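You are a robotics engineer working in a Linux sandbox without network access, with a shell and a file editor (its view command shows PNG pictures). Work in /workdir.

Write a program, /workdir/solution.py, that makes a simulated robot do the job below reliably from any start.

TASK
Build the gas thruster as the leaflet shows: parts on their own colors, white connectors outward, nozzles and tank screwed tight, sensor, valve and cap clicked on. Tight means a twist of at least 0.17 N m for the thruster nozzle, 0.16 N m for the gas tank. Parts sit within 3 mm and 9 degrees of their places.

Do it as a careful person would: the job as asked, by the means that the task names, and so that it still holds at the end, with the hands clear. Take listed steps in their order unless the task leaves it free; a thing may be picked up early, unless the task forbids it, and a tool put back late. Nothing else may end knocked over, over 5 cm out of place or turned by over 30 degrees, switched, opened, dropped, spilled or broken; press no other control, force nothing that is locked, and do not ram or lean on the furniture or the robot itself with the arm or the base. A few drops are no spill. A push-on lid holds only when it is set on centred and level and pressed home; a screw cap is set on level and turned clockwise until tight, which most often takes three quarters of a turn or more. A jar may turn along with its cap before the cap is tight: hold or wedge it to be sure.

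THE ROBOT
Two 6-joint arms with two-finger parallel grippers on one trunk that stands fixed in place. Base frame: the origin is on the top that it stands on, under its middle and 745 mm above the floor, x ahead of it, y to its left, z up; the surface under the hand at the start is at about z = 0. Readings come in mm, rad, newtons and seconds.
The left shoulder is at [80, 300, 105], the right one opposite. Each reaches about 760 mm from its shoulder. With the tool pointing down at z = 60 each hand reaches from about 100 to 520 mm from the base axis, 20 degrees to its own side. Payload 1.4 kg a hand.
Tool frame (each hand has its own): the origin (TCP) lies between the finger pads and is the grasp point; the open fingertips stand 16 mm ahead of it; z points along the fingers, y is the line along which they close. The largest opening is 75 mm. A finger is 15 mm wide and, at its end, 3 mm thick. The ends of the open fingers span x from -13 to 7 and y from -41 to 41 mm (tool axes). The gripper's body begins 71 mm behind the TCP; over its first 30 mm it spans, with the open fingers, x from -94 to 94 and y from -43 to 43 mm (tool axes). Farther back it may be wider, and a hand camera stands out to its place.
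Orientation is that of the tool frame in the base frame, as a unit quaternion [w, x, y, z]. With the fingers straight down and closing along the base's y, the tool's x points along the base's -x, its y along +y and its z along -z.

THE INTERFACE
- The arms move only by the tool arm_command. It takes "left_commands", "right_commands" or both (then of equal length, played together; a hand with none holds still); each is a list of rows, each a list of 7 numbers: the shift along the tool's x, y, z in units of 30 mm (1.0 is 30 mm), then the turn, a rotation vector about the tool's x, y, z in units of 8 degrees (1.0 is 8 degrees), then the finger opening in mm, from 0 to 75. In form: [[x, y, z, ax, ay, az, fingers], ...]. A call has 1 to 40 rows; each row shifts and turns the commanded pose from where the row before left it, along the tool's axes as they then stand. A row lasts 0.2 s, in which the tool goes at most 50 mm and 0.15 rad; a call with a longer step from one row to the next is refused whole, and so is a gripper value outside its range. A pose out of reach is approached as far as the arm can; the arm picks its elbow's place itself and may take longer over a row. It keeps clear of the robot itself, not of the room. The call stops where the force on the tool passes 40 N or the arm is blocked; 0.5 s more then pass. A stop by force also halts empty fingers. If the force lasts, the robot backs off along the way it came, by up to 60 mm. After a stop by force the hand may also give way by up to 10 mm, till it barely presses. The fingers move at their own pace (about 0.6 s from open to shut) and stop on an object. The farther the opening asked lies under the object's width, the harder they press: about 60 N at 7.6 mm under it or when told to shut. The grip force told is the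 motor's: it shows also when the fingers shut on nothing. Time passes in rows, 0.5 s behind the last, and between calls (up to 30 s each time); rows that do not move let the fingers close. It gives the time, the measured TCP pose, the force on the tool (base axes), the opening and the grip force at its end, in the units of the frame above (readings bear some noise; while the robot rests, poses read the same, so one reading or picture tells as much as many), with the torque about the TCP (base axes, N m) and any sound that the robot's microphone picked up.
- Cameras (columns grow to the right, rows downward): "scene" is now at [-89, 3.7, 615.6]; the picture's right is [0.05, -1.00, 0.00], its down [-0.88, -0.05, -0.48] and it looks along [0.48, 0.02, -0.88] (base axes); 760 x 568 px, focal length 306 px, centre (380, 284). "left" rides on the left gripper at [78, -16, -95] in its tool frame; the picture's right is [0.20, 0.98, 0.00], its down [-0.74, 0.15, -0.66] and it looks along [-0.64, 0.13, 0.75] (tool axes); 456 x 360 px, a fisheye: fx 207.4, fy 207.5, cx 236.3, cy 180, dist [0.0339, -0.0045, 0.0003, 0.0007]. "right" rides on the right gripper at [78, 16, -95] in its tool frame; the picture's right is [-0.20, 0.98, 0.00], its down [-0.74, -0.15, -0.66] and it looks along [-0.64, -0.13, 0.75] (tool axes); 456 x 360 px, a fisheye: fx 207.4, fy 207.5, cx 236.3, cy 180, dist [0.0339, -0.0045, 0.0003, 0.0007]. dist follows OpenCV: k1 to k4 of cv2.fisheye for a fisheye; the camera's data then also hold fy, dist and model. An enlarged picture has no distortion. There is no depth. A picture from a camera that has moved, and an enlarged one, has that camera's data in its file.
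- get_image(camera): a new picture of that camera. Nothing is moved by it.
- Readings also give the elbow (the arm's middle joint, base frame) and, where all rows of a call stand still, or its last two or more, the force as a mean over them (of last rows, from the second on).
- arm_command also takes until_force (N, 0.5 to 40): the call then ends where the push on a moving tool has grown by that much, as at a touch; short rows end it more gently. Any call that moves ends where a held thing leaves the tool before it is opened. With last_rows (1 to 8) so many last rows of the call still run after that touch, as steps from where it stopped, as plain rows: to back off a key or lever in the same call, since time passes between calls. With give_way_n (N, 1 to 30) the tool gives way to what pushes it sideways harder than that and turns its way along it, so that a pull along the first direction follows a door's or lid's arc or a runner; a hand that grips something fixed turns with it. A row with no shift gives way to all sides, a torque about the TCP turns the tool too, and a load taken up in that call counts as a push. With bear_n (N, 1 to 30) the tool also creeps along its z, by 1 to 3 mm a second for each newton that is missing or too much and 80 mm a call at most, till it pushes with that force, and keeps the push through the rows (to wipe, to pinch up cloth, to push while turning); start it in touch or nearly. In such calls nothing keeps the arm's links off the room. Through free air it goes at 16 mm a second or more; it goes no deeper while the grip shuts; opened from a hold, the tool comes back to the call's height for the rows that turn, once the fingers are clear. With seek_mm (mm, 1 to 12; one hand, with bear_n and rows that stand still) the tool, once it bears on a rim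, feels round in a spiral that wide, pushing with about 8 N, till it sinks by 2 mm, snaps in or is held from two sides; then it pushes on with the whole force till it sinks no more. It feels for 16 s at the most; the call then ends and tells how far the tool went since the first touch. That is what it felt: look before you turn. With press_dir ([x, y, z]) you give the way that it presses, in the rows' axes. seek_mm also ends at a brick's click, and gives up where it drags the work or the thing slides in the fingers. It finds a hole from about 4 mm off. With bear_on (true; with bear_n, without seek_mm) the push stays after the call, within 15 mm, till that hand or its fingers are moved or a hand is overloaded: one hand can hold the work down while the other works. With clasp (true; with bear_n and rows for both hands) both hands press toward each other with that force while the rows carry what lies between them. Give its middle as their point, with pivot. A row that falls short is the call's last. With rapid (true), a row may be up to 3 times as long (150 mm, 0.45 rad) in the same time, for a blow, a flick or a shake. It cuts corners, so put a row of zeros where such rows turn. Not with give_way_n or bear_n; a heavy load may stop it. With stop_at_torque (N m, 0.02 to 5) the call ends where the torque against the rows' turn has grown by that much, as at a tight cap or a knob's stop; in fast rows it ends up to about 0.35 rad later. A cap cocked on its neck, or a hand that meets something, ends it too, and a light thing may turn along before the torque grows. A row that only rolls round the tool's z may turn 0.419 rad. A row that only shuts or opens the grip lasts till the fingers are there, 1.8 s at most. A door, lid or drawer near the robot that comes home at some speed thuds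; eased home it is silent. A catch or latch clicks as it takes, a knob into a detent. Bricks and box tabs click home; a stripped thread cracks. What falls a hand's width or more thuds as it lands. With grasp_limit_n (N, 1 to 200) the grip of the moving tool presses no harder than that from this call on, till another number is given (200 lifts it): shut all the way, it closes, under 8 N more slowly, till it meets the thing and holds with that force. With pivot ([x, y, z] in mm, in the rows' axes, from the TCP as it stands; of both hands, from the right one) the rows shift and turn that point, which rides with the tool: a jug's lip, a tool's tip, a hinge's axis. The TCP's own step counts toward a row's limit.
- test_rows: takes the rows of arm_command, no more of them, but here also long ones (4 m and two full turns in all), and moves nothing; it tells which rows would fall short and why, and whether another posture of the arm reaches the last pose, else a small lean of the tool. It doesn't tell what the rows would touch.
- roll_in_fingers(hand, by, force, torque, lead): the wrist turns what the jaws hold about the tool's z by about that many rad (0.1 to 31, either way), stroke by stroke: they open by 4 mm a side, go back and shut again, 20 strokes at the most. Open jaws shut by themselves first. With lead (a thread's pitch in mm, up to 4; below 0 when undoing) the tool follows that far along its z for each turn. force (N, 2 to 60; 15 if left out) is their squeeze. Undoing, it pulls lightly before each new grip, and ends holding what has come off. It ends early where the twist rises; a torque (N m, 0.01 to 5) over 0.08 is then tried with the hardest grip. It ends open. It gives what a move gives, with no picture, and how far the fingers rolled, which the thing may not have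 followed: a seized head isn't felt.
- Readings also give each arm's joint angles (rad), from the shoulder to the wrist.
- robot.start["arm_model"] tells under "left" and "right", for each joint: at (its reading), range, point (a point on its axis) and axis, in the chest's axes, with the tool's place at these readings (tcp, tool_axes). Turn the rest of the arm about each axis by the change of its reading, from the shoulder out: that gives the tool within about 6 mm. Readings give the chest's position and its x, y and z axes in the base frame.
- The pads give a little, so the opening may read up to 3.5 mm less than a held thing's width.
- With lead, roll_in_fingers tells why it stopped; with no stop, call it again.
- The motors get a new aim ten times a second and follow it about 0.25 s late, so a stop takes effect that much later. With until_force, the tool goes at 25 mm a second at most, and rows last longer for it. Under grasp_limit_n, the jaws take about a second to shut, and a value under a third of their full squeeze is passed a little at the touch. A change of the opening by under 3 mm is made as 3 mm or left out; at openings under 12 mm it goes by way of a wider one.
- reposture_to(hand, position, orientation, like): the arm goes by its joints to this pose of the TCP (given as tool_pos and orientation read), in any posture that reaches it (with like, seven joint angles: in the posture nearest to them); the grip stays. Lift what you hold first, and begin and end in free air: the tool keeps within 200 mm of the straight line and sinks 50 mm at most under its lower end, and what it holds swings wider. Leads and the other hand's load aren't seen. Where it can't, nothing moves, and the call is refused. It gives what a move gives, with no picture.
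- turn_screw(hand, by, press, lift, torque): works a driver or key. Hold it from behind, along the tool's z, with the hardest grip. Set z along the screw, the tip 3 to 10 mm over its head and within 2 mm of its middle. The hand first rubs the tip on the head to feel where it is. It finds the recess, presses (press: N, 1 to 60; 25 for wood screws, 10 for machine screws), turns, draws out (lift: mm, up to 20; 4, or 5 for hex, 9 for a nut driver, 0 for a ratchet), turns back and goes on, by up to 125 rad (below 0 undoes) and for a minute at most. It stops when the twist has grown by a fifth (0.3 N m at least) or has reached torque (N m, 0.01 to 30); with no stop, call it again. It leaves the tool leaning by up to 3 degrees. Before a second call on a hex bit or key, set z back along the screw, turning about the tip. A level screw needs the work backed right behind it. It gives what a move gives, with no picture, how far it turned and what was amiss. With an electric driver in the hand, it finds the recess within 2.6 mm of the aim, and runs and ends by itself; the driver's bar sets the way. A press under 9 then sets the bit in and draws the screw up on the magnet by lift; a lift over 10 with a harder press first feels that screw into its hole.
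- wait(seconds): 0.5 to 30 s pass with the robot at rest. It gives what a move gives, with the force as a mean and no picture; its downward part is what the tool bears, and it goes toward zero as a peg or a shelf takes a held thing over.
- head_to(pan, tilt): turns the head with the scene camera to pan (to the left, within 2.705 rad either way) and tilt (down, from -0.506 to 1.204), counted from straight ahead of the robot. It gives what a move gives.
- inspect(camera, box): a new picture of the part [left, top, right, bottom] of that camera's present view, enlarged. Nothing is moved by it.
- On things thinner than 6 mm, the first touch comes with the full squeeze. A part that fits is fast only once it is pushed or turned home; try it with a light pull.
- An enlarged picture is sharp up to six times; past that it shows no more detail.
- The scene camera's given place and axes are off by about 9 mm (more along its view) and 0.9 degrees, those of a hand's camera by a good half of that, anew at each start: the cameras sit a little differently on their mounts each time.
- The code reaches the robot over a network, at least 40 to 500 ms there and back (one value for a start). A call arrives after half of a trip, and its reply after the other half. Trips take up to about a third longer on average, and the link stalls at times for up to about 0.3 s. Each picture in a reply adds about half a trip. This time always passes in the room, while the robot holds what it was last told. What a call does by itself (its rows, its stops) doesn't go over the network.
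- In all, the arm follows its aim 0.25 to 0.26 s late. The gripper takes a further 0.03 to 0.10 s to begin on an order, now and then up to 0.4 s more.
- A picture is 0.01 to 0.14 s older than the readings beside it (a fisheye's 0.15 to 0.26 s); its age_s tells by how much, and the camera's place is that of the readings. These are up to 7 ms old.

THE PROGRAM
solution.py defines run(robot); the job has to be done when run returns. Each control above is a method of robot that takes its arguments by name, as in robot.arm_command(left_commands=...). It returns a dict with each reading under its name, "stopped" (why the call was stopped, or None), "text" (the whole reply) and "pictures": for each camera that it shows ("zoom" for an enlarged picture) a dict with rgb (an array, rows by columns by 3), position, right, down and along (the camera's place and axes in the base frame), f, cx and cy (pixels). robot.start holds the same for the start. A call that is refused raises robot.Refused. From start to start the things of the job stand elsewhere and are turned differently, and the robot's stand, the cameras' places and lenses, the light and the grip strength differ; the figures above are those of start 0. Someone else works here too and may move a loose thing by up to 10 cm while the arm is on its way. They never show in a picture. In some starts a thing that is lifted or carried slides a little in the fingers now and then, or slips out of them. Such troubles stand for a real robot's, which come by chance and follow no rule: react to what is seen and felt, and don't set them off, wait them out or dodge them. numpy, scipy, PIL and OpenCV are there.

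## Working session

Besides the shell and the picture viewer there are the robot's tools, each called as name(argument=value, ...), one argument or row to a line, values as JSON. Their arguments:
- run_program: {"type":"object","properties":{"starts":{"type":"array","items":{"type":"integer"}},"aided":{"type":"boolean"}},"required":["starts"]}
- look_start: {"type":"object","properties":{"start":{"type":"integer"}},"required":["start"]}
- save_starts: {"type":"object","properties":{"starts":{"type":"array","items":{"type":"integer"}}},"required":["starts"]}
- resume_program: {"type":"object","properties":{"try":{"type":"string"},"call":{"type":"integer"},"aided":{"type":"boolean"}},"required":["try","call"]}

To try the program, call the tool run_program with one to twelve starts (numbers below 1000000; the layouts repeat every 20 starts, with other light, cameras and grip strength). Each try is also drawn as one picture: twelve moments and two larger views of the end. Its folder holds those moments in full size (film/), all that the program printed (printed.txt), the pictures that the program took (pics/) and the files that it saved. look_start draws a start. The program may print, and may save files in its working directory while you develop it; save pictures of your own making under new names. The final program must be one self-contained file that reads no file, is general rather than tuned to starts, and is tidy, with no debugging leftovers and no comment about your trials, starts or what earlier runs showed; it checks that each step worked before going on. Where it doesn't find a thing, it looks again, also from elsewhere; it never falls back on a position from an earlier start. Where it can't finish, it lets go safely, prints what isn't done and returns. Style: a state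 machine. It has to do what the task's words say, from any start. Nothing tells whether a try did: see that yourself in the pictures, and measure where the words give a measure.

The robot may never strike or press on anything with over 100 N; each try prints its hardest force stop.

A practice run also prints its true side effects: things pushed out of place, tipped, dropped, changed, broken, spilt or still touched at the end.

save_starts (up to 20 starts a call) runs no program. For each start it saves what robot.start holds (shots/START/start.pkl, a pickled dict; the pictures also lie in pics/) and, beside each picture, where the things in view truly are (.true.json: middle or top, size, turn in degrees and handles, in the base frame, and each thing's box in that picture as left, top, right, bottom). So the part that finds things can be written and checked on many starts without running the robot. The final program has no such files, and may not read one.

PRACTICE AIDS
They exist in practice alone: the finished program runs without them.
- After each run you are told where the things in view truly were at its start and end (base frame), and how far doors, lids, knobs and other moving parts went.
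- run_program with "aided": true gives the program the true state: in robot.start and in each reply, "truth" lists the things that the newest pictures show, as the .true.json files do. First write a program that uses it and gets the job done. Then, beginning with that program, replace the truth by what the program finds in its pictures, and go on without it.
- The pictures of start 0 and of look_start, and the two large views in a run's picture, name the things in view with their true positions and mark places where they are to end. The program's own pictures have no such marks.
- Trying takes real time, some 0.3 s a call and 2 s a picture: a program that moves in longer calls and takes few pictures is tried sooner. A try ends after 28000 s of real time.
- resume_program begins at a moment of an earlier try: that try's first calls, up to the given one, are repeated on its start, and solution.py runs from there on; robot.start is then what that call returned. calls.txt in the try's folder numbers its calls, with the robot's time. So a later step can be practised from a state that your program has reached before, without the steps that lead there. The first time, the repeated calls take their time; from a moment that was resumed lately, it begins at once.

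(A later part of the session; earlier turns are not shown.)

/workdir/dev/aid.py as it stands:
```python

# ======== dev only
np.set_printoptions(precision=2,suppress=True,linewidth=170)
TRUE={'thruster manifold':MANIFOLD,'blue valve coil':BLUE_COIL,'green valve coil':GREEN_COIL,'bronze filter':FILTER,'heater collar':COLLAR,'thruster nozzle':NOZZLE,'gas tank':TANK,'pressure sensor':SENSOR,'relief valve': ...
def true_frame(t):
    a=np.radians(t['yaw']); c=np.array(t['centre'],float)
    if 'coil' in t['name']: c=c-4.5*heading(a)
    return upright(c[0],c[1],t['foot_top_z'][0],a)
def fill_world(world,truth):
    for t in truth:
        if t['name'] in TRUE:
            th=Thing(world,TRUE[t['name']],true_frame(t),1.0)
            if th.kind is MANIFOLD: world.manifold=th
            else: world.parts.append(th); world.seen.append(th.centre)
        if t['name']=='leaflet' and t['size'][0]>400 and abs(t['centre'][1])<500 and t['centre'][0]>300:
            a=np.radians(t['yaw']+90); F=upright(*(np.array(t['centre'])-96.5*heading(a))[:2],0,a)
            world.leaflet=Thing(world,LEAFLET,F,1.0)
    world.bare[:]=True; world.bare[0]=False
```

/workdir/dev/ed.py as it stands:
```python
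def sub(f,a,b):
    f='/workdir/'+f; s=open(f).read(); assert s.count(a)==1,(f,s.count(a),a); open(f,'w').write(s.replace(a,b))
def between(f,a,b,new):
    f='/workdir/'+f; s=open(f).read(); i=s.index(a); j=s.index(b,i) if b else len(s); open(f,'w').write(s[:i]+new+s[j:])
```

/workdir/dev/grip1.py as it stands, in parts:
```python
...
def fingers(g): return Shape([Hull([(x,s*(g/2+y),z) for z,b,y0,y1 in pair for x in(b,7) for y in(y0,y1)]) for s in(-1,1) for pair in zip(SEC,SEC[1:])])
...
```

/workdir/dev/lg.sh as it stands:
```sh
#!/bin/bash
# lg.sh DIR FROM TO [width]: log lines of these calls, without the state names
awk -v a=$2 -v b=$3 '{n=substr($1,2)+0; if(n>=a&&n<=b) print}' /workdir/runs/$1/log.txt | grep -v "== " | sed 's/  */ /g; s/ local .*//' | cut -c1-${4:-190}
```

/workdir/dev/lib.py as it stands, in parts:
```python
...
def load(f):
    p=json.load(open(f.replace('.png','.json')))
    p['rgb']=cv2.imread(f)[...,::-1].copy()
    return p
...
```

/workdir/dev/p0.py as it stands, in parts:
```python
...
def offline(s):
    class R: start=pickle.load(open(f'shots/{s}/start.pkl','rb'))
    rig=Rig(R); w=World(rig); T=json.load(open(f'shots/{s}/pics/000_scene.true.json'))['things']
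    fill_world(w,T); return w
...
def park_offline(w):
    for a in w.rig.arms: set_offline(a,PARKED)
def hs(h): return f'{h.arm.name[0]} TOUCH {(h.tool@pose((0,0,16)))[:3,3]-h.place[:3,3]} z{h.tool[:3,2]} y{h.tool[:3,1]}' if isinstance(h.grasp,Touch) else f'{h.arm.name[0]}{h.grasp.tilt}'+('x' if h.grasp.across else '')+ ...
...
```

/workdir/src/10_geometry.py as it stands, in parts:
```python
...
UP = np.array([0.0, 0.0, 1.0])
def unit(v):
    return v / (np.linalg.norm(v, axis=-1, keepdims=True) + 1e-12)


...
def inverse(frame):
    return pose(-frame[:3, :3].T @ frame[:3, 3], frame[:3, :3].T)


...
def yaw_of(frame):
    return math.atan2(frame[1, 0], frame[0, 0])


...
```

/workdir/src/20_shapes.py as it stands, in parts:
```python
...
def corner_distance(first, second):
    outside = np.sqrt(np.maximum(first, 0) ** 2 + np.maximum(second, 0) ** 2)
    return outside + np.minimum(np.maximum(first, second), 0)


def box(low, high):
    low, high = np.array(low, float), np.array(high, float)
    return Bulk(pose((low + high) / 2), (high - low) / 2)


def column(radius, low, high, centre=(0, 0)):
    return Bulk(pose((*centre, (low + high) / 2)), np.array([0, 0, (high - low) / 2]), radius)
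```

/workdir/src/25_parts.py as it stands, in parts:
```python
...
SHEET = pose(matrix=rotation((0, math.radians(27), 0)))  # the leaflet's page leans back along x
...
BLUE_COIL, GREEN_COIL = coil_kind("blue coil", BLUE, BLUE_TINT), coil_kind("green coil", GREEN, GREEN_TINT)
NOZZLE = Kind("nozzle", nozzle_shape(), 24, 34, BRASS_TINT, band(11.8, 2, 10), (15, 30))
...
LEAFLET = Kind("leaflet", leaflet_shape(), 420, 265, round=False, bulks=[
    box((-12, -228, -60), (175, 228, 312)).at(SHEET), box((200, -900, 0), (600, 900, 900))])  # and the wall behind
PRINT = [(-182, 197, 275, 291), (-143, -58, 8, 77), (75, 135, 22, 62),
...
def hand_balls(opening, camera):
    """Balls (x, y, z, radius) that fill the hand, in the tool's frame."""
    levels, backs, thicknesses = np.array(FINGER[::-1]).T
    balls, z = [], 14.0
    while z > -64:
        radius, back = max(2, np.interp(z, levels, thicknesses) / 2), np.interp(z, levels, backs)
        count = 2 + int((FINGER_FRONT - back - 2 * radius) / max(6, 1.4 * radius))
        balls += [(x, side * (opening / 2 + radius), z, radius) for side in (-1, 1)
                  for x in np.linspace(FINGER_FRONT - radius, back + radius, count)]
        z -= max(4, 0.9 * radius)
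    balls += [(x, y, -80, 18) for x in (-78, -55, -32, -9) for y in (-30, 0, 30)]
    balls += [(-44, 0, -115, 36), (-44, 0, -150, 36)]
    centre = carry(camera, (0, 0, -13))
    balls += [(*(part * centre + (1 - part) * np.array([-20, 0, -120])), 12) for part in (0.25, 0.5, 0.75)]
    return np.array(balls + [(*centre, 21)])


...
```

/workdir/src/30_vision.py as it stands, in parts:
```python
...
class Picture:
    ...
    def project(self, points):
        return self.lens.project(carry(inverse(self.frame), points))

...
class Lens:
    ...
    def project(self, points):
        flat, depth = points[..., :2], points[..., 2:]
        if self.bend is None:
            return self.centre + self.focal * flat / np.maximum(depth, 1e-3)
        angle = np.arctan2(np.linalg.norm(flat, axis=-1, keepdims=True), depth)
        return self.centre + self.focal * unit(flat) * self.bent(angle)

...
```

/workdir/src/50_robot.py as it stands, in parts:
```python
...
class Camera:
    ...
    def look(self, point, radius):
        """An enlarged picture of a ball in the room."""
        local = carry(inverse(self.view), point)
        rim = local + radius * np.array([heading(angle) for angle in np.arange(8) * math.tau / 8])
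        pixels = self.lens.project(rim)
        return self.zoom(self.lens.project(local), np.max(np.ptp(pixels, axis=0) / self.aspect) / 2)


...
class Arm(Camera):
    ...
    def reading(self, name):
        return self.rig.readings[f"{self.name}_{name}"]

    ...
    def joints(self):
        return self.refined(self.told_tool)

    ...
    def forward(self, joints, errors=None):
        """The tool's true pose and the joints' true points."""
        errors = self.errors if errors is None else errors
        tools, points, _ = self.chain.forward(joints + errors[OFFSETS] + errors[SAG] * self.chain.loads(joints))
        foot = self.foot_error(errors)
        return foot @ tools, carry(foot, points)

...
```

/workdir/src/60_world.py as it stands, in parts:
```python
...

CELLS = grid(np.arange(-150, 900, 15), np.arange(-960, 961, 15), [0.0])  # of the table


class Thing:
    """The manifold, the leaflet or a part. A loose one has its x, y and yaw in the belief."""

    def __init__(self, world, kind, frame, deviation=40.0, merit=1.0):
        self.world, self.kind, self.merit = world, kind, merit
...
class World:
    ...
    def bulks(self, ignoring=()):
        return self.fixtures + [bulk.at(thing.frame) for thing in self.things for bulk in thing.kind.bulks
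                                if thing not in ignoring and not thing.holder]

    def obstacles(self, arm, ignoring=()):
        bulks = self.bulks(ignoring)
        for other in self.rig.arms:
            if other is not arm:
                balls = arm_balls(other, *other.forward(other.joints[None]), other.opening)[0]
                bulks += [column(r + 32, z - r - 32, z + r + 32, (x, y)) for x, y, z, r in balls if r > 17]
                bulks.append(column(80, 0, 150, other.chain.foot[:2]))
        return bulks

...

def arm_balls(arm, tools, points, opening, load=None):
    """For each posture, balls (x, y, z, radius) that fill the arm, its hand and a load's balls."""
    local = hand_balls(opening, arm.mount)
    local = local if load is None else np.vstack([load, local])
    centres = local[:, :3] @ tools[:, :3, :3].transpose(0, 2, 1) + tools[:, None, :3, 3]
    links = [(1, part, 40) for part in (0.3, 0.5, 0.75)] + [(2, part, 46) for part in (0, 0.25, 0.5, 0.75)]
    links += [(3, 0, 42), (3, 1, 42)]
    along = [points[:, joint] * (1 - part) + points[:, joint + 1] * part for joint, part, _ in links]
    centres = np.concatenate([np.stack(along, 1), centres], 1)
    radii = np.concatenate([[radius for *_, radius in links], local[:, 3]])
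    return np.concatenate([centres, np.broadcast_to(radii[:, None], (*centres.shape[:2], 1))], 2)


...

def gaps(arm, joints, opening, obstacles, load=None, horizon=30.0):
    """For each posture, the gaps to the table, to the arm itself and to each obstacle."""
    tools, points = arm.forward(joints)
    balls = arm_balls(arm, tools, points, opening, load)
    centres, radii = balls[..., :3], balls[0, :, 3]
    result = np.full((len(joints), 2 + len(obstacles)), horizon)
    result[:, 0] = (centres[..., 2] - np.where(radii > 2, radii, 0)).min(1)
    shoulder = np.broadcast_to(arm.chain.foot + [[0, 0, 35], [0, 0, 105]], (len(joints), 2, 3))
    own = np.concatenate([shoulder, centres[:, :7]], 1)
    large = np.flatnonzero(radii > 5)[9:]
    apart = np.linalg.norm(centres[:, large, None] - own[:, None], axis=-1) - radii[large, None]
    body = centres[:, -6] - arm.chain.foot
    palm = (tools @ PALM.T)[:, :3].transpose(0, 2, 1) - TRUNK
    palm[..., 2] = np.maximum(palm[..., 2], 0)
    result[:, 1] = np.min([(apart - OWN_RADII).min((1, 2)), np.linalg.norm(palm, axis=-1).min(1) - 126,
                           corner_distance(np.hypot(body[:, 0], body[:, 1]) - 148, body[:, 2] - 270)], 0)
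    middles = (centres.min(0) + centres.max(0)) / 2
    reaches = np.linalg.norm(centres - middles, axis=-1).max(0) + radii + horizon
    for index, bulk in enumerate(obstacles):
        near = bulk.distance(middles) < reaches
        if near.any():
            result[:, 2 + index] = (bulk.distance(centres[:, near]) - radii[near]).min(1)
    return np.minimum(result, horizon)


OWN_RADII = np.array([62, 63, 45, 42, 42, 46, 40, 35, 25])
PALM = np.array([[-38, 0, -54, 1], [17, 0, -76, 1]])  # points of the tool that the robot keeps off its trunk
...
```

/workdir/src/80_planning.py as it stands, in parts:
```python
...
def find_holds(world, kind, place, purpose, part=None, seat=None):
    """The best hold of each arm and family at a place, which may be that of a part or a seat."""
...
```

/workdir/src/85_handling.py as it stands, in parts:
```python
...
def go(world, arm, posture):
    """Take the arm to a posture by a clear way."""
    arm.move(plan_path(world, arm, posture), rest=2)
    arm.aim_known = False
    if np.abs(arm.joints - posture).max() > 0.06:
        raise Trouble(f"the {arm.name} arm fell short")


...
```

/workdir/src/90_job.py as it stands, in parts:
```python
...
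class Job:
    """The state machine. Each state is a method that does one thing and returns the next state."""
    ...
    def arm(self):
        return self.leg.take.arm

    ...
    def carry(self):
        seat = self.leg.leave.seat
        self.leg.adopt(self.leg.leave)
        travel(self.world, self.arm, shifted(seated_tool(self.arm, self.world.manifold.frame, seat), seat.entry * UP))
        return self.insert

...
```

```bash
cd /workdir && sed -n '/^def corner_distance/,$p' src/20_shapes.py; grep -n "^class\|^def" src/20_shapes.py; sed -n 60,210p src/70_survey.py
```

```text
def corner_distance(first, second):
    outside = np.sqrt(np.maximum(first, 0) ** 2 + np.maximum(second, 0) ** 2)
    return outside + np.minimum(np.maximum(first, second), 0)


def box(low, high):
    low, high = np.array(low, float), np.array(high, float)
    return Bulk(pose((low + high) / 2), (high - low) / 2)


def column(radius, low, high, centre=(0, 0)):
    return Bulk(pose((*centre, (low + high) / 2)), np.array([0, 0, (high - low) / 2]), radius)


15:def edge_rows(points, tangents, outward, contrast):
21:def ring(centre, radius, contrast, outward=None, step=1.6):
28:def stroke(start, end, outward, contrast, step=1.6):
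35:class Lathe:
71:class Block:
106:class Hull:
123:class Balls:
134:class Shape:
158:class Group:
172:class Bulk:
186:def corner_distance(first, second):
191:def box(low, high):
196:def column(radius, low, high, centre=(0, 0)):

    def rate(places):
        return sum(np.sqrt(np.minimum(readings_at(picture, mask, point[None], places)[:, 0, 0], 0.5))
                   for mask, point in zip(masks, points))

    return [frame for _, frame in best_places(rate, places, np.array([8, 8, 0.1]), 4)] if anchors else []


def spots(picture, tint, least):
    """The middles of the spots that have a tint and at least so many pixels."""
    mask = cv2.morphologyEx(picture.mask(tint), cv2.MORPH_CLOSE, np.ones((3, 3)))
    _, _, sizes, middles = cv2.connectedComponentsWithStats(mask)
    return middles[1:][sizes[1:, cv2.CC_STAT_AREA] >= least] + 0.5


@dataclass
class Sighting:
    kind: Kind
    frame: np.ndarray  # resting on what bears it
    found: Fit
    merit: float


def identify(picture, pixel, kind, rests, blockers):
    """How a part of this kind, resting in one of these ways, best explains a tinted spot."""
    starts = []
    for rest in rests:
        turns = not kind.round or abs(rest[2, 2]) < 0.7
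        for yaw in np.arange(16 if turns else 1) * math.tau / 16:
            frame = upright(*picture.on_level(pixel, 10)[:2], 0, yaw) @ rest
            middle = patch_in_view(picture, kind, frame).mean(0)
            frame = shifted(frame, picture.on_level(pixel, middle[2]) - middle)
            starts.append((*search(picture, kind.shape, frame, 3 + kind.width / 4, blockers), turns))
    sightings = []
    for frame, _, turns in sorted(starts, key=lambda start: -start[1])[:2 + 2 * len(rests)]:
        found = fit([picture], kind.shape, frame, spread(10, (0.5, 0.5, 10 if turns else 0.01)), blockers, (6, 4, 3, 3))
        frame = nudged(frame, difference(found.frame, frame) * (0, 0, 0, 0, 0, 1))
        merit = found.support * min(found.count / 40, 1) * math.sqrt(painted(picture, kind, found.frame, blockers))
        sightings.append(Sighting(kind, frame, found, merit - 0.04 * (frame[2, 2] < 0.7)))
    best = max(sightings, key=lambda sighting: sighting.merit)
    if not kind.round and best.merit > 0.3:
        change, best.found = tell_apart(picture, kind, best.found, blockers, tumbled=len(rests) > 1)
        best.frame = best.frame if change is None else best.frame @ change
    return best


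def examine(world, picture):
    """Take note of the loose parts that an enlarged picture shows; a fallen one may lie on the manifold."""
    fixed = [(thing.kind.shape, thing.frame) for thing in world.things if thing not in world.loose_parts]
    arms = world.blockers(picture.camera, ignoring=world.things)
    plate, sightings = MANIFOLD.bulks[0].at(world.manifold.frame), []
    for kind, floor in [*((kind, 0) for kind in KIT), *((kind, PLATE_TOP) for kind in world.tumbled)]:
        rests = [shifted(rest, floor * UP) for rest in resting_poses(kind)[:None if kind in world.tumbled else 1]]
        for pixel in spots(picture, kind.tint, 25):
            point = picture.on_level(pixel, floor + 8)[None]
            borne = plate.distance(point) < 10 if floor else within_range(world, point)
            if picture.shows(pixel, 20) and borne[0] \
                    and not any(shape.hides(frame, picture.eye, point, 1.0)[0] for shape, frame in fixed):
                sightings.append(identify(picture, pixel, kind, rests, fixed + arms))
    for sighting in sorted(sightings, key=lambda one: -one.merit):
        admit(world, picture, sighting)


def admit(world, picture, sighting):
    """Count a sighting as a part, unless it is poor or something better is known in its place."""
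    centre = carry(sighting.frame, (0, 0, min(sighting.kind.height, 30 + sighting.kind.height / 4) / 2))
    worth = sighting.merit - 0.15 * sum(np.linalg.norm(centre - miss) < 20 for miss in world.misses)
    rivals = [part for part in world.parts
              if np.linalg.norm((part.centre - centre)[:2]) < 0.46 * (part.kind.width + sighting.kind.width)]
    fellows = [part for part in world.parts if part.kind is sighting.kind and part not in rivals]
    if len(fellows) >= KIT[sighting.kind]:
        rivals.append(min(fellows, key=lambda part: part.merit + (part.seat is not None)))
    if worth < 0.42 or any(rival.merit >= worth or rival.seat is not None for rival in rivals):
        return
    part = Thing(world, sighting.kind, sighting.frame, merit=worth)
    if world.observe(picture, part, sighting.found) is not None:
        world.parts = [other for other in world.parts if other not in rivals] + [part]
        world.seen.append(part.centre)


def within_range(world, points):
    """Which points of the table may hold parts: near the manifold, in reach, and before the wall."""
    reach = np.min([np.linalg.norm(points - arm.chain.foot, axis=1) for arm in world.rig.arms], 0)
    wall = LEAFLET.bulks[-1].at(world.leaflet.frame)
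    return (np.linalg.norm(points - world.manifold.centre, axis=1) < 640) & (reach < 800) & (wall.distance(points) > 0)


def note_bare(world, picture, cells):
    """Mark which of these cells show nothing but table."""
    light = np.log(picture.blurred(1.5) + 30)
    slope = np.hypot(*(np.abs(cv2.Sobel(light, cv2.CV_32F, *order)).max(-1) for order in ((1, 0), (0, 1))))
    busy = cv2.dilate(np.float32(slope > 0.3), np.ones((25, 25)))
    world.bare[cells] = picture.sample(picture.project(CELLS[cells]), busy)[:, 0] < 0.5


def sweep(world, camera, unseen, focus):
    """Examine what a camera sees of the unseen cells, from the focus outward; yields after each picture."""
    view = camera.view
    pixels = [camera.lens.project(carry(inverse(view), CELLS + z * UP)) for z in (0, 40)]
    half = TILE * camera.limits[1] * camera.aspect
    centres = grid(*[np.linspace(side, limit - side, 13) for side, limit in zip(half, camera.limits)])
    holds = np.all([np.all(np.abs(level - centres[:, None]) < half - 9, -1) for level in pixels], 0)
    todo = unseen & holds.any(0)
    for (shape, frame), z in itertools.product(world.blockers(camera), (0, 30)):
        todo[todo] = ~shape.hides(frame, view[:3, 3], CELLS[todo] + z * UP, 10.0)
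    order = np.argsort(np.linalg.norm(CELLS - focus, axis=1))
    while todo.any():
        first = order[np.argmax(todo[order])]
        tile = np.argmax(holds[:, first] * (holds & todo).sum(1))
        cells = holds[tile] & todo
        todo &= ~cells
        if cells.sum() >= 10:
            picture = camera.zoom(centres[tile], half[1])
            examine(world, picture)
            note_bare(world, picture, cells)
            unseen &= ~cells
            yield


TILE = 1 / 8  # half the height of an enlarged picture, as a share of the plain view


def find_manifold(world):
    """Look for the manifold with the head; tells whether it is found."""
    head, known = world.rig.head, world.manifold and world.manifold.frame
    guesses = guess_manifold(head.whole())
    for frame in ([] if known is None else [known]) + guesses:
        if world.manifold is None:
            world.manifold = Thing(world, MANIFOLD, frame)
        world.manifold.put(frame, 40)
        picture = head.look(world.manifold.centre, 135)
        found = sight(world, picture, world.manifold, 20, 2)
        if found and world.observe(picture, world.manifold, found) is not None:
            return True
    if known is None:
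        world.manifold = None
    else:
        world.manifold.put(known, 10)
    return False


def find_leaflet(world):
    """Look for the leaflet with the head; tells whether it is found."""
    picture = world.rig.head.whole()
    found = guess_leaflet(picture, world.blockers(picture.camera, ignoring=world.things))
    if found:
        world.leaflet = Thing(world, LEAFLET, upright(*found.frame[:2, 3], 0, yaw_of(found.frame)))
        world.observe(picture, world.leaflet, found)
    return bool(found)
```

```bash
cd /workdir && sed -n 168,186p src/20_shapes.py; cat > /tmp/a.py <<'E'
exec(open('/workdir/dev/p0.py').read().split("if __name__")[0])
T=json.load(open(f'shots/10/pics/000_scene.true.json'))['things']
for t in T:
    if t['name'] not in TRUE or 'blue' in t['name']: print(t)
for s,kind,at in ((10,BLUE_COIL,(626,140)),(12,BLUE_COIL,None),(17,NOZZLE,None),(18,NOZZLE,None)):
    w=offline(s); park_offline(w)
    F=w.leaflet.frame
    p=max((p for p in w.parts if p.kind is kind),key=lambda p:carry(inverse(F),p.centre)[0])
    print(s,p.centre,np.degrees(yaw_of(p.frame)))
    old=list(LEAFLET.bulks)
    for name,b in (('old',old[0]),('pad8',box((-8,-218,-60),(175,218,305)).at(SHEET)),('pad0',box((0,-210,-60),(175,210,297)).at(SHEET)),('thin8',box((-8,-218,-60),(12,218,305)).at(SHEET)),('none',box((0,0,900),(1,1,901)))):
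        LEAFLET.bulks[0]=b
        h=find_holds(w,kind,p.frame,'take',p)
        print('  ',name,len(h),[(hs(x),round(x.cost,1)) for x in sorted(h.values(),key=lambda x:x.cost)[:5]])
    LEAFLET.bulks[:]=old
E
python3 /tmp/a.py
```

```text
        return [np.vstack(column) for column in zip(*edges)]


@dataclass
class Bulk:
    """Room that a thing takes up: a box whose upright edges are grown by a radius."""
    frame: np.ndarray
    half: np.ndarray
    radius: float = 0.0

    def at(self, frame):
        return Bulk(frame @ self.frame, self.half, self.radius)

    def distance(self, points):
        x, y, z = np.moveaxis(np.abs((points - self.frame[:3, 3]) @ self.frame[:3, :3]) - self.half, -1, 0)
        return corner_distance(corner_distance(x, y) - self.radius, z)


def corner_distance(first, second):
{'name': 'blue valve coil', 'centre': [626.0, 140.0, 12.0], 'size': [33.0, 24.0, 24.0], 'yaw': 111.0, 'tilt': 0, 'foot_top_z': [0.0, 24.0], 'box': [341, 136, 354, 151]}
{'name': 'blue valve coil', 'centre': [404.0, 260.0, 12.0], 'size': [33.0, 24.0, 24.0], 'yaw': 46.0, 'tilt': 0, 'foot_top_z': [0.0, 24.0], 'box': [278, 200, 295, 218]}
{'name': 'leaflet', 'centre': [458.0, -77.0, 133.0], 'size': [420.0, 193.0, 265.0], 'yaw': -134.0, 'tilt': 0, 'foot_top_z': [0.0, 265.0], 'box': [344, 33, 554, 282]}
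10 [627.61 135.8   12.  ] 111.0
   old 2 [('l45t', np.float64(7.4)), ('l45t', np.float64(7.9))]
   pad8 8 [('l45', np.float64(4.2)), ('l45', np.float64(4.9)), ('l45t', np.float64(6.0)), ('l45t', np.float64(6.7)), ('l36s', np.float64(8.3))]
   pad0 8 [('l45', np.float64(3.9)), ('l45', np.float64(4.6)), ('l45t', np.float64(5.8)), ('l45t', np.float64(6.6)), ('l36s', np.float64(7.2))]
   thin8 8 [('l45', np.float64(4.2)), ('l45', np.float64(4.9)), ('l45t', np.float64(6.0)), ('l45t', np.float64(6.7)), ('l36s', np.float64(8.3))]
   none 16 [('l45', np.float64(3.9)), ('l45x', np.float64(4.4)), ('l45', np.float64(4.6)), ('l36x', np.float64(4.9)), ('l45x', np.float64(5.0))]
12 [571.59 369.29  12.  ] 143.0
   old 15 [('l45', np.float64(3.8)), ('l45', np.float64(4.3)), ('l45t', np.float64(5.1)), ('l-36s', np.float64(5.3)), ('l45t', np.float64(5.6))]
   pad8 19 [('l45', np.float64(2.6)), ('l45', np.float64(3.1)), ('l36', np.float64(4.1)), ('l45t', np.float64(4.5)), ('l36', np.float64(4.6))]
   pad0 23 [('l45', np.float64(2.4)), ('l36', np.float64(2.5)), ('l45', np.float64(2.9)), ('l36', np.float64(3.0)), ('l36t', np.float64(4.2))]
   thin8 23 [('l36', np.float64(2.1)), ('l45', np.float64(2.4)), ('l36', np.float64(2.6)), ('l45', np.float64(2.9)), ('l36t', np.float64(4.0))]
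   none 54 [('l36', np.float64(2.1)), ('l45', np.float64(2.4)), ('l36', np.float64(2.6)), ('l45', np.float64(2.9)), ('l36t', np.float64(4.0))]
17 [385. 134.  17.] -65.0
   old 38 [('l45', np.float64(2.8)), ('l-18', np.float64(3.1)), ('l45', np.float64(3.3)), ('l-27', np.float64(3.5)), ('l-18', np.float64(3.6))]
   pad8 53 [('l-18', np.float64(1.5)), ('l-18', np.float64(2.0)), ('l36', np.float64(2.3)), ('l45', np.float64(2.5)), ('l-9', np.float64(2.6))]
   pad0 69 [('l-18', np.float64(1.3)), ('l-9', np.float64(1.4)), ('l-18', np.float64(1.8)), ('l-9', np.float64(1.9)), ('l-27', np.float64(1.9))]
   thin8 53 [('l-18', np.float64(1.4)), ('l-18', np.float64(1.9)), ('l36', np.float64(2.3)), ('l45', np.float64(2.5)), ('l-9', np.float64(2.6))]
   none 76 [('l0', np.float64(0.7)), ('l9', np.float64(0.8)), ('l-9', np.float64(0.9)), ('l18', np.float64(1.0)), ('l-18', np.float64(1.2))]
18 [356. 159.  17.] -174.0
   old 65 [('l0', np.float64(0.9)), ('l-9', np.float64(0.9)), ('l9', np.float64(1.1)), ('l-18', np.float64(1.2)), ('l0', np.float64(1.3))]
   pad8 65 [('l0', np.float64(0.7)), ('l-9', np.float64(0.9)), ('l9', np.float64(0.9)), ('l18', np.float64(1.2)), ('l-18', np.float64(1.2))]
   pad0 65 [('l0', np.float64(0.7)), ('l9', np.float64(0.9)), ('l-9', np.float64(0.9)), ('l18', np.float64(1.1)), ('l-18', np.float64(1.2))]
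   thin8 65 [('l0', np.float64(0.7)), ('l-9', np.float64(0.9)), ('l9', np.float64(0.9)), ('l18', np.float64(1.2)), ('l-18', np.float64(1.2))]
   none 70 [('l0', np.float64(0.7)), ('l9', np.float64(0.8)), ('l-9', np.float64(0.9)), ('l18', np.float64(1.0)), ('l0', np.float64(1.2))]
```

```bash
cd /workdir && ls runs | tail -8; cat dev/d3.py; dev/lg.sh 027_start65 232 250 200
```

```text
027_start78
027_start79
027_start90
027_start93
028_start65
029_start65
030_start65
031_start65
exec(open('/workdir/dev/p0.py').read().split("if __name__")[0])
w=offline(5); park_offline(w); arm=w.rig.arms[0]
q=np.array([2.691, 0.304, 2.236, 1.009, 2.171, -0.794]); set_offline(arm,q)
f=sorted(glob.glob('runs/031_start65/pics/*scene.json'))[-1]; d=json.load(open(f)); d=d.get('camera',d) if isinstance(d.get('camera'),dict) else d
d['rgb']=cv2.imread('runs/031_start65/back.png')[...,::-1]; p=Picture(d)
im=cv2.resize(cv2.imread('runs/031_start65/back.png'),None,fx=3,fy=3,interpolation=cv2.INTER_CUBIC); im=np.uint8(255*(im/255)**.6)
B=arm_balls(arm,*arm.forward(q[None]),35)[0]
for x,y,z,r in B:
    if r<10: continue
    u=p.project(np.array([x,y,z])); dd=carry(inverse(p.frame),(x,y,z))[2]
    cv2.circle(im,tuple(np.int32(u*3)),int(3*r*p.lens.focal/dd),(0,255,0),1)
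cv2.imwrite('pics/a.png',im[560:1600,980:2280])
[233 426s] found scene blue coil(-35,101) m0.72
[233 426s] plan_leg 7.4s blue coil l tilt-36 lev14 spin180 slant at[-35. 101.] c6.8 -> l tilt-36 lev14 spin180 at[190. 180.] c2.0 STOP
[236 446s] lookalike [0. 0. 0.] e60 -> 74
[236 446s] check l blue coil s0.88 n113 moved [-0.11 0.64 -0.23]
[240 453s] close_on gap 23.8 grip vs plan [ 0.58 0. -0.01]
[243 456s] check_load blue coil s0.89 n74 gap 23.4 change [ 4.68 -0.03 0.68 0.3 1.56 2.71]
[245 473s] * arm_command {} stopped in row 21 (left hand): the held thing left the tool; the commanded pose is now the measured one {'the left forearm leant on something, up to 15 N': ''}
[245 473s] TROUBLE the blue coil has left the fingers
[250 482s] found scene blue coil(254,220) LYING m0.72
[250 482s] plan_leg 6.6s green coil l tilt-45 lev20 spin0 at[140. 6.] c9.0 -> l tilt-45 lev20 spin0 at[190. 150.] c5.1 STOP
```

```bash
cd /workdir && grep -n "TROUBLE" runs/027_start{63,77,78,93}/log.txt | cut -c1-150; echo; grep -B7 -m1 "in the way" runs/027_start63/log.txt | cut -c1-260; grep -B8 -m1 "did not come" runs/027_start63/log.txt | cut -c1-220;  grep -B8 -A6 -m1 "TROUBLE.*cannot reach" runs/027_start77/log.txt | cut -c1-220; grep "unsettled" runs/027_start9[03]/log.txt | cut -c1-420
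```

```text
runs/027_start63/log.txt:50:[238 280s] TROUBLE the blue coil is not where it was
runs/027_start63/log.txt:127:[443 593s] TROUBLE the blue coil or something by it is in the way of the fingers
runs/027_start63/log.txt:138:[455 620s] TROUBLE the blue coil did not come between the fingers
runs/027_start77/log.txt:245:[459 745s] TROUBLE the nozzle is not where it was
runs/027_start77/log.txt:313:[574 956s] TROUBLE the right arm cannot reach that far
runs/027_start78/log.txt:418:[798 1273s] TROUBLE the cap does not click
runs/027_start78/log.txt:437:[815 1303s] TROUBLE the cap does not click
runs/027_start78/log.txt:456:[835 1336s] TROUBLE the cap does not click
runs/027_start93/log.txt:30:[61 98s] TROUBLE the collar had to be drawn over the table
runs/027_start93/log.txt:41:[77 133s] TROUBLE the green coil had to be drawn over the table
runs/027_start93/log.txt:52:[95 171s] TROUBLE the collar had to be drawn over the table
runs/027_start93/log.txt:121:[235 422s] TROUBLE the green coil has left the fingers
runs/027_start93/log.txt:139:[299 529s] TROUBLE the green coil did not sit well in the fingers
runs/027_start93/log.txt:148:[316 559s] TROUBLE the green coil did not come between the fingers
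runs/027_start93/log.txt:161:[369 650s] TROUBLE the green coil did not come between the fingers
runs/027_start93/log.txt:195:[460 824s] TROUBLE the green coil had to be drawn over the table
runs/027_start93/log.txt:207:[507 927s] TROUBLE the green coil had to be drawn over the table
runs/027_start93/log.txt:585:[1182 2178s] TROUBLE the tank has left the fingers
runs/027_start93/log.txt:669:[1371 2522s] TROUBLE the collar or something by it is in the way of the fingers

[430 565s] == TICK_OFF
[430 565s] == TAKE_STOCK
[431 570s] == CHOOSE
[431 570s] plan_leg 3.5s blue coil r tilt-27 lev14 spin180 at[ 155. -248.] c2.5 -> r tilt-27 lev14 spin180 at[220. -90.] c1.6 STOP
[431 570s] == FETCH
[434 582s] check r blue coil s0.95 n123 moved [-0.88  6.43  0.71] local [ 0.2   0.3  -0.05 -0.3   0.41  0.25]
[443 593s]   unsettled [-2.36  2.99  8.27 -0.01 -0.15 -0.13] lead [ 11.01 -14.21 -19.65  -0.28   0.47   0.51] q [ 1.26 -0.08  2.5   1.14  1.83 -0.63] F [-0.6 -0.1  1.2] Tz 0.04 time_s: 593.1 left_tool_pos: [190.3, 300.2, 196.2] left_orientation: [0.229, -0.001
[443 593s] TROUBLE the blue coil or something by it is in the way of the fingers
[446 598s] == TAKE_STOCK
[447 603s] == SEARCH
[448 603s]   found scene blue coil(154,-241) m0.80
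[448 603s] == TAKE_STOCK
[448 603s] == CHOOSE
[448 603s] plan_leg 3.7s blue coil r tilt-9 lev20 spin90 across slant at[ 154. -241.] c8.1 -> r tilt-9 lev20 spin90 across at[ 331. -461.] c6.1 SEAT
[448 603s] == FETCH
[451 614s] check r blue coil s0.86 n131 moved [-0.99 -0.01 -0.01] local [-0.21 -0.01  0.27 -0.15  0.4   0.02]
[455 620s] close_on FAILED: the blue coil did not come between the fingers 
[561 934s] check_seat s0.81 n132 [-0.02  0.21 -0.82  0.1  -0.08 -0.  ]
[561 934s] == TICK_OFF
[561 934s] == TAKE_STOCK
[562 938s] == CHOOSE
[562 938s] plan_leg 1.9s nozzle r tilt45 lev15 spin0 at[ 719. -307.] c5.6 -> r tilt45 lev15 spin135 stroke75 at[495. -79.] c13.9 SEAT
[562 938s] == FETCH
[565 945s] check r nozzle s0.78 n149 moved [-0.56 -1.42  0.  ] local [ 0.78 -0.22 -0.65  0.03  0.03  0.01]
[574 956s] close_on gap 22.7 grip vs plan [1.76 0.   0.09]
[574 956s] TROUBLE the right arm cannot reach that far
[574 956s] == RECOVER
[575 956s] == TAKE_STOCK
[576 961s] == PUT_BACK
[581 973s] sink to -9 () {} calls 1 foot [ 1.13  1.08 -0.65] lead [-1.23  0.2  -5.62] F [0.7 0.1 2.2] Tz -0.01
[585 978s] check r nozzle s0.94 n178 moved [1.98 0.86 0.  ] local [ 0.29  0.51 -0.17  0.2  -0.08  0.09]
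[585 978s] == TAKE_STOCK
runs/027_start90/log.txt:[117 149s]   unsettled [ 1.04  0.12  6.23 -0.39 -0.14 -0.14] lead [ -5.95   0.03 -18.73   1.45   0.53   0.51] q [ 1.5   0.44  1.62  1.15  1.43 -1.7 ] F [-0.7 -0.1  0.9] Tz -0.02 time_s: 149.0 left_tool_pos: [105.3, -63.3, 36.7] left_orientation: [-0.027, 0.997, -0.027, -0.074] left_wrist_force: [-0.7, -0.1, 0.9] left_wrist_torque: [0.03, -0.02, -0.02] left_finger_gap: 36.3 le
runs/027_start93/log.txt:[315 557s]   unsettled [-1.48  0.32 -3.51  0.11  0.42 -0.03] lead [ 0.64  1.01  4.3  -0.16 -0.3   0.09] q [-0.25  0.86  1.16  0.37  1.36 -0.19] F [-0.9 -0.3 -2.9] Tz 0.02 time_s: 557.3 left_tool_pos: [181.3, 349.0, 197.2] left_orientation: [0.224, -0.193, 0.954, 0.047] left_wrist_force: [-0.3, -0.7, -1.0] left_wrist_torque: [0.02, -0.03, 0.02] left_finger_gap: 75.0 lef
runs/027_start93/log.txt:[798 1510s]   unsettled [-1.06 -0.59 -3.21 -0.11  0.48  0.11] lead [-0.45  2.62  5.16  0.29 -0.53  0.18] q [ 0.3   0.82  0.87  1.27  1.32 -0.85] F [-10.1  -2.7  -3.9] Tz -0.03 time_s: 1510.1 left_tool_pos: [191.5, 300.9, 194.6] left_orientation: [0.228, 0.002, 0.974, -0.001] left_wrist_force: [0.1, 0.6, 0.3] left_wrist_torque: [0.03, 0.02, 0.04] left_finger_gap: 44.9 left_g
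runs/027_start93/log.txt:[1146 2124s]   unsettled [-0.06 -1.3  -3.13 -0.41  0.22  0.03] lead [-0.44  0.9   2.83  0.26 -0.15  0.08] q [ 1.12  0.71  1.21  1.23  1.56 -1.73] F [-2.6 -5.7 -3. ] Tz 0.02 time_s: 2124.0 left_tool_pos: [191.3, 300.9, 194.5] left_orientation: [0.228, 0.002, 0.974, -0.001] left_wrist_force: [0.3, -0.2, 0.2] left_wrist_torque: [0.0, -0.02, -0.04] left_finger_gap: 44.9 left
runs/027_start93/log.txt:[1371 2522s]   unsettled [-1.01  0.38 -4.31  0.12  0.3  -0.13] lead [ 0.87  0.52  3.02 -0.27 -0.19  0.15] q [-0.1   1.05  0.75  0.76  1.01 -0.65] F [ 4.  -0.9  0.3] Tz 0.04 time_s: 2521.8 left_tool_pos: [191.3, 300.9, 194.5] left_orientation: [0.228, 0.002, 0.974, -0.001] left_wrist_force: [0.1, -0.2, 0.1] left_wrist_torque: [-0.01, -0.01, 0.03] left_finger_gap: 44.9 lef
runs/027_start93/log.txt:[1424 2611s]   unsettled [-0.41  0.47 -2.9  -0.13  0.31 -0.26] lead [-0.04 -0.25  1.13  0.16 -0.02  0.3 ] q [-0.1   1.05  0.75  0.77  1.01 -0.65] F [ 3.  -1.5 -0.2] Tz -0.02 time_s: 2610.8 left_tool_pos: [180.5, 352.1, 197.0] left_orientation: [0.223, -0.194, 0.954, 0.045] left_wrist_force: [-0.3, -0.5, 0.5] left_wrist_torque: [0.05, 0.01, -0.04] left_finger_gap: 44.9 lef
```

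```bash
cd /workdir && dev/lg.sh 027_start78 770 880 170 | head -75
```

```text
[776 1232s] unsettled [-0.17 0.49 -2.77 0.03 0.29 0.08] lead [-0.36 0.57 3.15 0.11 -0.32 -0.08] q [-0.17 1.04 0.77 0.75 1.48 -0.14] F [ 2.1 -0.7 -0.4] Tz -0.02 time_s: 12
[777 1234s] close_on gap 16.8 grip vs plan [-1.94 -0. -1.95]
[780 1237s] check_load cap s0.93 n46 gap 16.8 change [ 0.02 1.14 0.56 -0.05 -0.09 0.08]
[782 1244s] check_load cap s0.93 n46 gap 16.8 change [0. 0. 0. 0. 0. 0.]
[783 1244s] check r manifold s0.79 n805 moved [-0.31 0.27 0.15]
[789 1251s] sink to -5 () {'first': 8} calls 1 foot [1.87 2.42 8.97] lead [-3.4 -0.41 -4.88] F [1.2 0.1 1.7] Tz -0.01
[790 1256s] wiggle 7.0 foot [3.08 0.8 8.37] lead [-3.02 -0.72 -2.39]
[791 1262s] wiggle 8.0 foot [2.05 2.73 8.82] lead [-2.04 -2.63 -3.42]
[792 1264s] ease moved [-1.48 -0.61 -1.84 -0.45 0.5 -0.15] lead [-38.83 -10.94 -44.8 ] F [ 0.8 0.2 11.1] Tz 0.04
[793 1266s] ease moved [-1.67 -1.22 -1.33 -0.16 0.23 -0.16] lead [-59.35 -15.73 -68.35] F [-0.4 0. 17.5] Tz 0.02
[794 1267s] ease moved [-3.27 -0.7 -6.13 -0.38 1.21 -0.02] lead [-80.2 -21.77 -85.68] F [ 0.8 0.9 21.1] Tz 0.04
[795 1269s] ease moved [-0.58 0.04 -0.59 -0.2 0.43 -0.06] lead [ -97.39 -27.19 -104.31] F [ 1.7 0.5 26.8] Tz 0.1
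[796 1270s] ease moved [-0.63 -0.25 -0.4 -0.15 0.24 -0.03] lead [-111.05 -30.91 -119.25] F [ 0.1 1.5 31.3] Tz 0.07
[797 1271s] take_aim moved [ 8.9 2.15 10.2 1.03 -2.7 0.31] F [ 1.1 -0.4 2.1] Tz -0.05
[798 1273s] comes_off True [ 8.51 2.71 13.44]
[798 1273s] click FAILED: the cap does not click 
[798 1273s] TROUBLE the cap does not click
[801 1276s] comes_off True [-0.28 -0.07 4.12]
[803 1277s] check_load cap s0.79 n805 gap 16.8 change [0. 0. 0. 0. 0. 0.]
[804 1277s] check r manifold s0.80 n832 moved [-0.48 -0.67 0.07]
[806 1281s] sink to -5 () {'first': 8} calls 1 foot [2.38 0.07 9.24] lead [-2.45 -1.38 -4.57] F [0.1 0.9 1.2] Tz 0.04
[807 1286s] wiggle 7.0 foot [2.68 1.32 9.22] lead [-2.61 -1.3 -2.98]
[808 1292s] wiggle 8.0 foot [1.68 2.88 8.47] lead [-1.73 -2.82 -2.23]
[809 1294s] ease moved [-1.58 -0.91 -2.04 -0.7 0.38 0.11] lead [-39.11 -10.36 -44.59] F [ 0.4 1.4 11.6] Tz 0.03
[810 1295s] ease moved [-1.67 -0.44 -1.37 -0.16 0.59 -0.22] lead [-59.96 -15.86 -67.89] F [ 0.2 -0.3 16.4] Tz 0.01
[811 1297s] ease moved [-3.13 -0.55 -5.83 -0.24 1.12 0.04] lead [-80.35 -21.5 -85.19] F [ 1.8 1.1 21.6] Tz 0.04
[812 1299s] ease moved [-0.39 -0.39 -1.13 -0.12 0.22 -0.05] lead [ -97.91 -26.22 -103.48] F [-0.7 0.6 25.6] Tz 0.06
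[813 1300s] ease moved [-0.76 -0.11 -0.26 -0. 0.13 -0.02] lead [-111.8 -30.22 -118.93] F [ 3.3 1.8 30. ] Tz 0.08
[814 1301s] take_aim moved [ 9.21 2.92 10.21 1.05 -2.78 0.18] F [ 3. -0.4 1.5] Tz 0.07
[815 1303s] comes_off True [ 8.79 3.47 13.74]
[815 1303s] click FAILED: the cap does not click 
[815 1303s] TROUBLE the cap does not click
[818 1306s] comes_off True [-0.12 -0.51 3.98]
[820 1307s] check_load cap s0.98 n24 gap 16.8 change [ 0.16 -0.04 -0.28 -0.09 0.64 0.15]
[821 1307s] check r manifold s0.79 n822 moved [-0.36 0.02 0.03]
[826 1313s] sink to -5 () {'first': 8} calls 1 foot [ 2.75 -0.39 11.32] lead [-2.43 -0.2 -3.91] F [0.1 0.2 1.3] Tz -0.03
[827 1319s] wiggle 7.0 foot [ 2.79 0.09 11.62] lead [-2.71 -0.08 -3.3 ]
[828 1324s] wiggle 8.0 foot [ 2.07 1.51 11.24] lead [-2.08 -1.41 -2.6 ]
[829 1326s] ease moved [-0.62 0.39 -4.52 -0.72 0.41 0.44] lead [-40.93 -11.81 -43.33] F [ 2.7 2.8 10.2] Tz 0.0
[830 1328s] ease moved [-1.71 -0.39 -1.18 -0.12 0.49 -0.06] lead [-61.59 -17.05 -67.13] F [ 2.1 1.9 15.6] Tz 0.05
[831 1330s] ease moved [-3.01 -0.36 -4.68 -0.21 0.88 -0.02] lead [-82.27 -22.89 -86.54] F [ 0.9 2. 20.8] Tz 0.0
[832 1332s] ease moved [-0.88 -0.26 -2.22 -0.01 0.35 -0.08] lead [-100.65 -27.61 -104.37] F [ 3.8 1.7 25.1] Tz 0.16
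[833 1333s] ease moved [-0.54 -0.1 -0.35 -0.21 0.12 -0.05] lead [-115.09 -31.9 -120.14] F [ 3.9 2.8 28.5] Tz 0.17
[834 1334s] take_aim moved [ 7.79 4.41 9.95 0.84 -2.52 0.62] F [-4.6 -0.1 0.6] Tz 0.07
[835 1336s] comes_off True [ 7.42 4.19 14.41]
[835 1336s] click FAILED: the cap does not click 
[835 1336s] TROUBLE the cap does not click
[838 1339s] comes_off True [-0.24 -0.09 5.19]
[843 1352s] sink to -9 () {} calls 1 foot [ 1.65 2.44 -0.78] lead [-1.44 -1.23 -5.46] F [0.9 1.4 1.9] Tz 0.02
[847 1356s] check r cap s0.80 n79 moved [ 0.38 0.45 -0. ]
[848 1362s] plan_leg 0.3s cap r tilt0 lev15 spin330 at[191. 154.] c2.3 -> r tilt0 lev15 spin180 at[ 451. -230.] c3.7 SEAT
[851 1368s] check r cap s0.88 n92 moved [-0.27 0.1 0. ]
[856 1374s] close_on gap 16.8 grip vs plan [-0.24 0. -1.77]
[859 1377s] check_load cap s0.95 n55 gap 16.8 change [ 1.11 1.09 0.29 -0.19 0.27 0. ]
[861 1382s] check_load cap s0.83 n47 gap 16.8 change [ 0.03 0.03 -0.11 0.02 0.05 -0. ]
[862 1382s] check r manifold s0.87 n762 moved [ 0.8 -1.22 -0.15]
[868 1389s] sink to -5 () {'first': 8} calls 1 foot [0.73 0.5 7.9 ] lead [-0.16 -0.83 -3.93] F [0.8 1.3 1.6] Tz -0.05
[869 1394s] wiggle 7.0 foot [ 0.19 -0.92 6.15] lead [-0.22 0.95 -1.24]
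[870 1396s] sink to -5 () {} calls 1 foot [0.18 0.92 0.36] lead [-0.53 -0.01 -5.34] F [2.8 1.6 4. ] Tz 0.0
[871 1398s] * arm_command {} None {'heard': 'snap'}
[871 1398s] ease moved [-0.44 0.06 -1.76 0.07 0.17 0.1 ] lead [ -1.85 3.81 -28.35] F [ 0.6 0. 10.8] Tz -0.01
[871 1398s] click calls 1
[875 1402s] check r manifold s0.84 n932 moved [-0.03 0.82 0.07]
[876 1402s] check_seat s0.81 n66 [ 0.07 0.38 -0.44 0.02 0.23 0. ]
[877 1407s] plan_leg 0.4s filter r tilt0 lev30 spin135 at[371. -30.] c0.9 -> r tilt0 lev30 spin45 at[ 501. -254.] c2.1 SEAT
[880 1413s] check r filter s0.84 n66 moved [ 0.26 0.97 -0. ]
```

```bash
cd /workdir && cp -r src /workdir/dev/src_0900 && cat > /tmp/e.py <<'E'
exec(open('/workdir/dev/ed.py').read())
sub('src/25_parts.py',"box((-12, -228, -60), (175, 228, 312)).at(SHEET)","box((-10, -220, -60), (175, 220, 308)).at(SHEET)")
sub('src/25_parts.py','''    balls += [(-44, 0, -115, 36), (-44, 0, -150, 36)]
''','''    balls += [(x, y, -68, 5) for x in (-91, 3) for y in (-43, 0, 43)]
    balls += [(-44, 0, -115, 36), (-44, 0, -150, 36)]
''')
between('src/60_world.py','def arm_balls(','def gaps(','''def link_balls(points):
    """For each posture's joint points, balls (x, y, z, radius) that fill an arm from shoulder to wrist."""
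    shoulder, elbow, wrist, knuckle = np.moveaxis(points[:, 1:5], 1, 0)
    side, along = unit(np.cross(elbow - shoulder, wrist - elbow)), unit(wrist - elbow)
    crook = elbow + 14 * along + 58 * np.cross(along, side)
    motor = knuckle + 50 * np.cross(unit(knuckle - wrist), side)
    centres = [*np.linspace(shoulder, elbow, 7)[1:], *np.linspace(crook, wrist, 7), knuckle, motor]
    radii = [36, 36, 36, 36, 40, 46, 46, 42, 38, 36, 36, 36, 42, 42, 38]
    return np.dstack([np.stack(centres, 1), np.tile(radii, (len(points), 1))])


def tool_balls(arm, tools, opening, load=None):
    """For each pose of the tool, balls that fill the hand and a load's balls."""
    local = hand_balls(opening, arm.mount)
    local = local if load is None else np.vstack([load, local])
    centres = local[:, :3] @ tools[:, :3, :3].transpose(0, 2, 1) + tools[:, None, :3, 3]
    return np.dstack([centres, np.tile(local[:, 3], (len(tools), 1))])


def limb_balls(arm):
    """Balls that fill an arm as it stands, from its foot to its fingers."""
    tools, points = arm.forward(arm.joints[None])
    stand = np.column_stack([np.linspace(arm.chain.foot + 30 * UP, points[0, 1], 3), (38, 36, 32)])
    return np.vstack([stand, link_balls(points)[0], tool_balls(arm, tools, arm.reading("finger_gap"))[0]])


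def own_gaps(arm, tools, points, hand):
    """For each posture, how far the hand's balls are from the room that the robot keeps round itself."""
    stand = np.broadcast_to(arm.chain.foot + [[0, 0, 35], [0, 0, 105]], (len(tools), 2, 3))
    links = [points[:, joint] * (1 - part) + points[:, joint + 1] * part for joint, part in OWN_PLACES]
    own, hand = np.concatenate([stand, np.stack(links, 1)], 1), hand[:, hand[0, :, 3] > 5]
    apart = np.linalg.norm(hand[:, :, None, :3] - own[:, None], axis=-1) - hand[..., 3:] - OWN_RADII
    body = (tools @ BODY)[:, :3] - arm.chain.foot
    palm = (tools @ PALM.T)[:, :3].transpose(0, 2, 1) - TRUNK
    palm[..., 2] = np.maximum(palm[..., 2], 0)
    return np.min([apart.min((1, 2)), np.linalg.norm(palm, axis=-1).min(1) - 126,
                   corner_distance(np.hypot(body[:, 0], body[:, 1]) - 148, body[:, 2] - 270)], 0)


''')
between('src/60_world.py','    balls = arm_balls(arm, tools, points, opening, load)','    middles = (centres.min(0)','''    hand = tool_balls(arm, tools, opening, load)
    balls = np.concatenate([link_balls(points), hand], 1)
    centres, radii = balls[..., :3], balls[0, :, 3]
    result = np.full((len(joints), 2 + len(obstacles)), horizon)
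    result[:, 0] = (centres[..., 2] - np.where(radii > 2, radii, 0)).min(1)
    result[:, 1] = own_gaps(arm, tools, points, hand)
''')
s=open('src/60_world.py').read()
s=s[:s.index('OWN_RADII = ')].rstrip()+'\n\n\n'
s=s.replace('''# of the table
''','''# of the table
OWN_PLACES = [(1, 0.3), (1, 0.5), (1, 0.75), (2, 0), (2, 0.25), (2, 0.5), (2, 0.75)]  # joint, share of its link
OWN_RADII = np.array([62, 63, 45, 42, 42, 46, 40, 35, 25])  # round the arm's stand and those places
BODY = np.array([-44, 0, -115, 1])  # a point of the tool that the robot keeps off the arm's stand
PALM = np.array([[-38, 0, -54, 1], [17, 0, -76, 1]])  # and those that it keeps off its trunk
TRUNK = np.array([-45, 0, 107])
''',1)
s=s.replace('''                balls = arm_balls(other, *other.forward(other.joints[None]), other.opening)[0]
                bulks += [column(r + 32, z - r - 32, z + r + 32, (x, y)) for x, y, z, r in balls if r > 17]
''','''                bulks += [column(r + 30, z - r - 30, z + r + 30, (x, y)) for x, y, z, r in limb_balls(other) if r > 17]
''')
open('src/60_world.py','w').write(s)
E
python3 /tmp/e.py && grep -n "arm_balls" src/* dev/trace.py dev/p0.py; sed -n '/^def gaps/,$p' src/60_world.py; cat dev/mk.sh dev/stop.py
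```

```text
def gaps(arm, joints, opening, obstacles, load=None, horizon=30.0):
    """For each posture, the gaps to the table, to the arm itself and to each obstacle."""
    tools, points = arm.forward(joints)
    hand = tool_balls(arm, tools, opening, load)
    balls = np.concatenate([link_balls(points), hand], 1)
    centres, radii = balls[..., :3], balls[0, :, 3]
    result = np.full((len(joints), 2 + len(obstacles)), horizon)
    result[:, 0] = (centres[..., 2] - np.where(radii > 2, radii, 0)).min(1)
    result[:, 1] = own_gaps(arm, tools, points, hand)
    middles = (centres.min(0) + centres.max(0)) / 2
    reaches = np.linalg.norm(centres - middles, axis=-1).max(0) + radii + horizon
    for index, bulk in enumerate(obstacles):
        near = bulk.distance(middles) < reaches
        if near.any():
            result[:, 2 + index] = (bulk.distance(centres[:, near]) - radii[near]).min(1)
    return np.minimum(result, horizon)


#!/bin/bash
cd /workdir; cat src/*.py "$@" > solution.py && (cd /tmp && python3 -c "import sys; sys.path.insert(0,'/workdir'); import solution" ) && wc -l solution.py
_call2=Rig.call
class _Stop(Exception): pass
def _stopping(self,name,**k):
    if _N[0]>=STOP_AT: raise _Stop
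    return _call2(self,name,**k)
Rig.call=_stopping
def run(robot):
    try: Job(robot).run()
    except _Stop: pass
```

```bash
cd /workdir && cat > dev/d4.py <<'E'
class _Stop(Exception): pass
def _fetch(self):
    w,arm=self.world,self.arm
    out=np.sign(arm.chain.foot[1])*arm.chain.axes[0,2]
    for n,q in enumerate([[-0.2*out,0.3,1.3,1.1,1.57,0],[-0.8*out,0.2,1.9,0.3,1.2,1.2],[0.3*out,-0.3,1.9,1.2,1.9,-1.5],[-1.3*out,-0.1,1.8,1.0,1.57,0]]):
        try: go(w,arm,np.array(q))
        except Trouble as e: print(e); continue
        c=arm.forward(arm.joints)[1][3]
        p=w.rig.head.look(c,300); im=np.uint8(255*(np.clip(p.rgb,0,255)/255)**.6)[...,::-1].copy()
        for x,y,z,r in limb_balls(arm):
            if r<5: continue
            u=p.project(np.array([x,y,z])); loc=carry(inverse(p.frame),(x,y,z))
            ring_=np.array([x,y,z])+r*np.array([np.cos(a)*unit(np.cross(np.array([x,y,z])-p.eye,(1,0,0.1)))+np.sin(a)*unit(np.cross(np.array([x,y,z])-p.eye,np.cross(np.array([x,y,z])-p.eye,(1,0,0.1)))) for a in np.linspace(0,6.28,24)])
            cv2.polylines(im,[np.int32(p.project(ring_))],True,(0,255,0),1)
        cv2.imwrite(f'balls{n}.png',im)
    raise _Stop
Job.fetch=_fetch
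def run(robot):
    try: Job(robot).run()
    except _Stop: pass
E
dev/mk.sh dev/d4.py
```

```text
2534 solution.py
```

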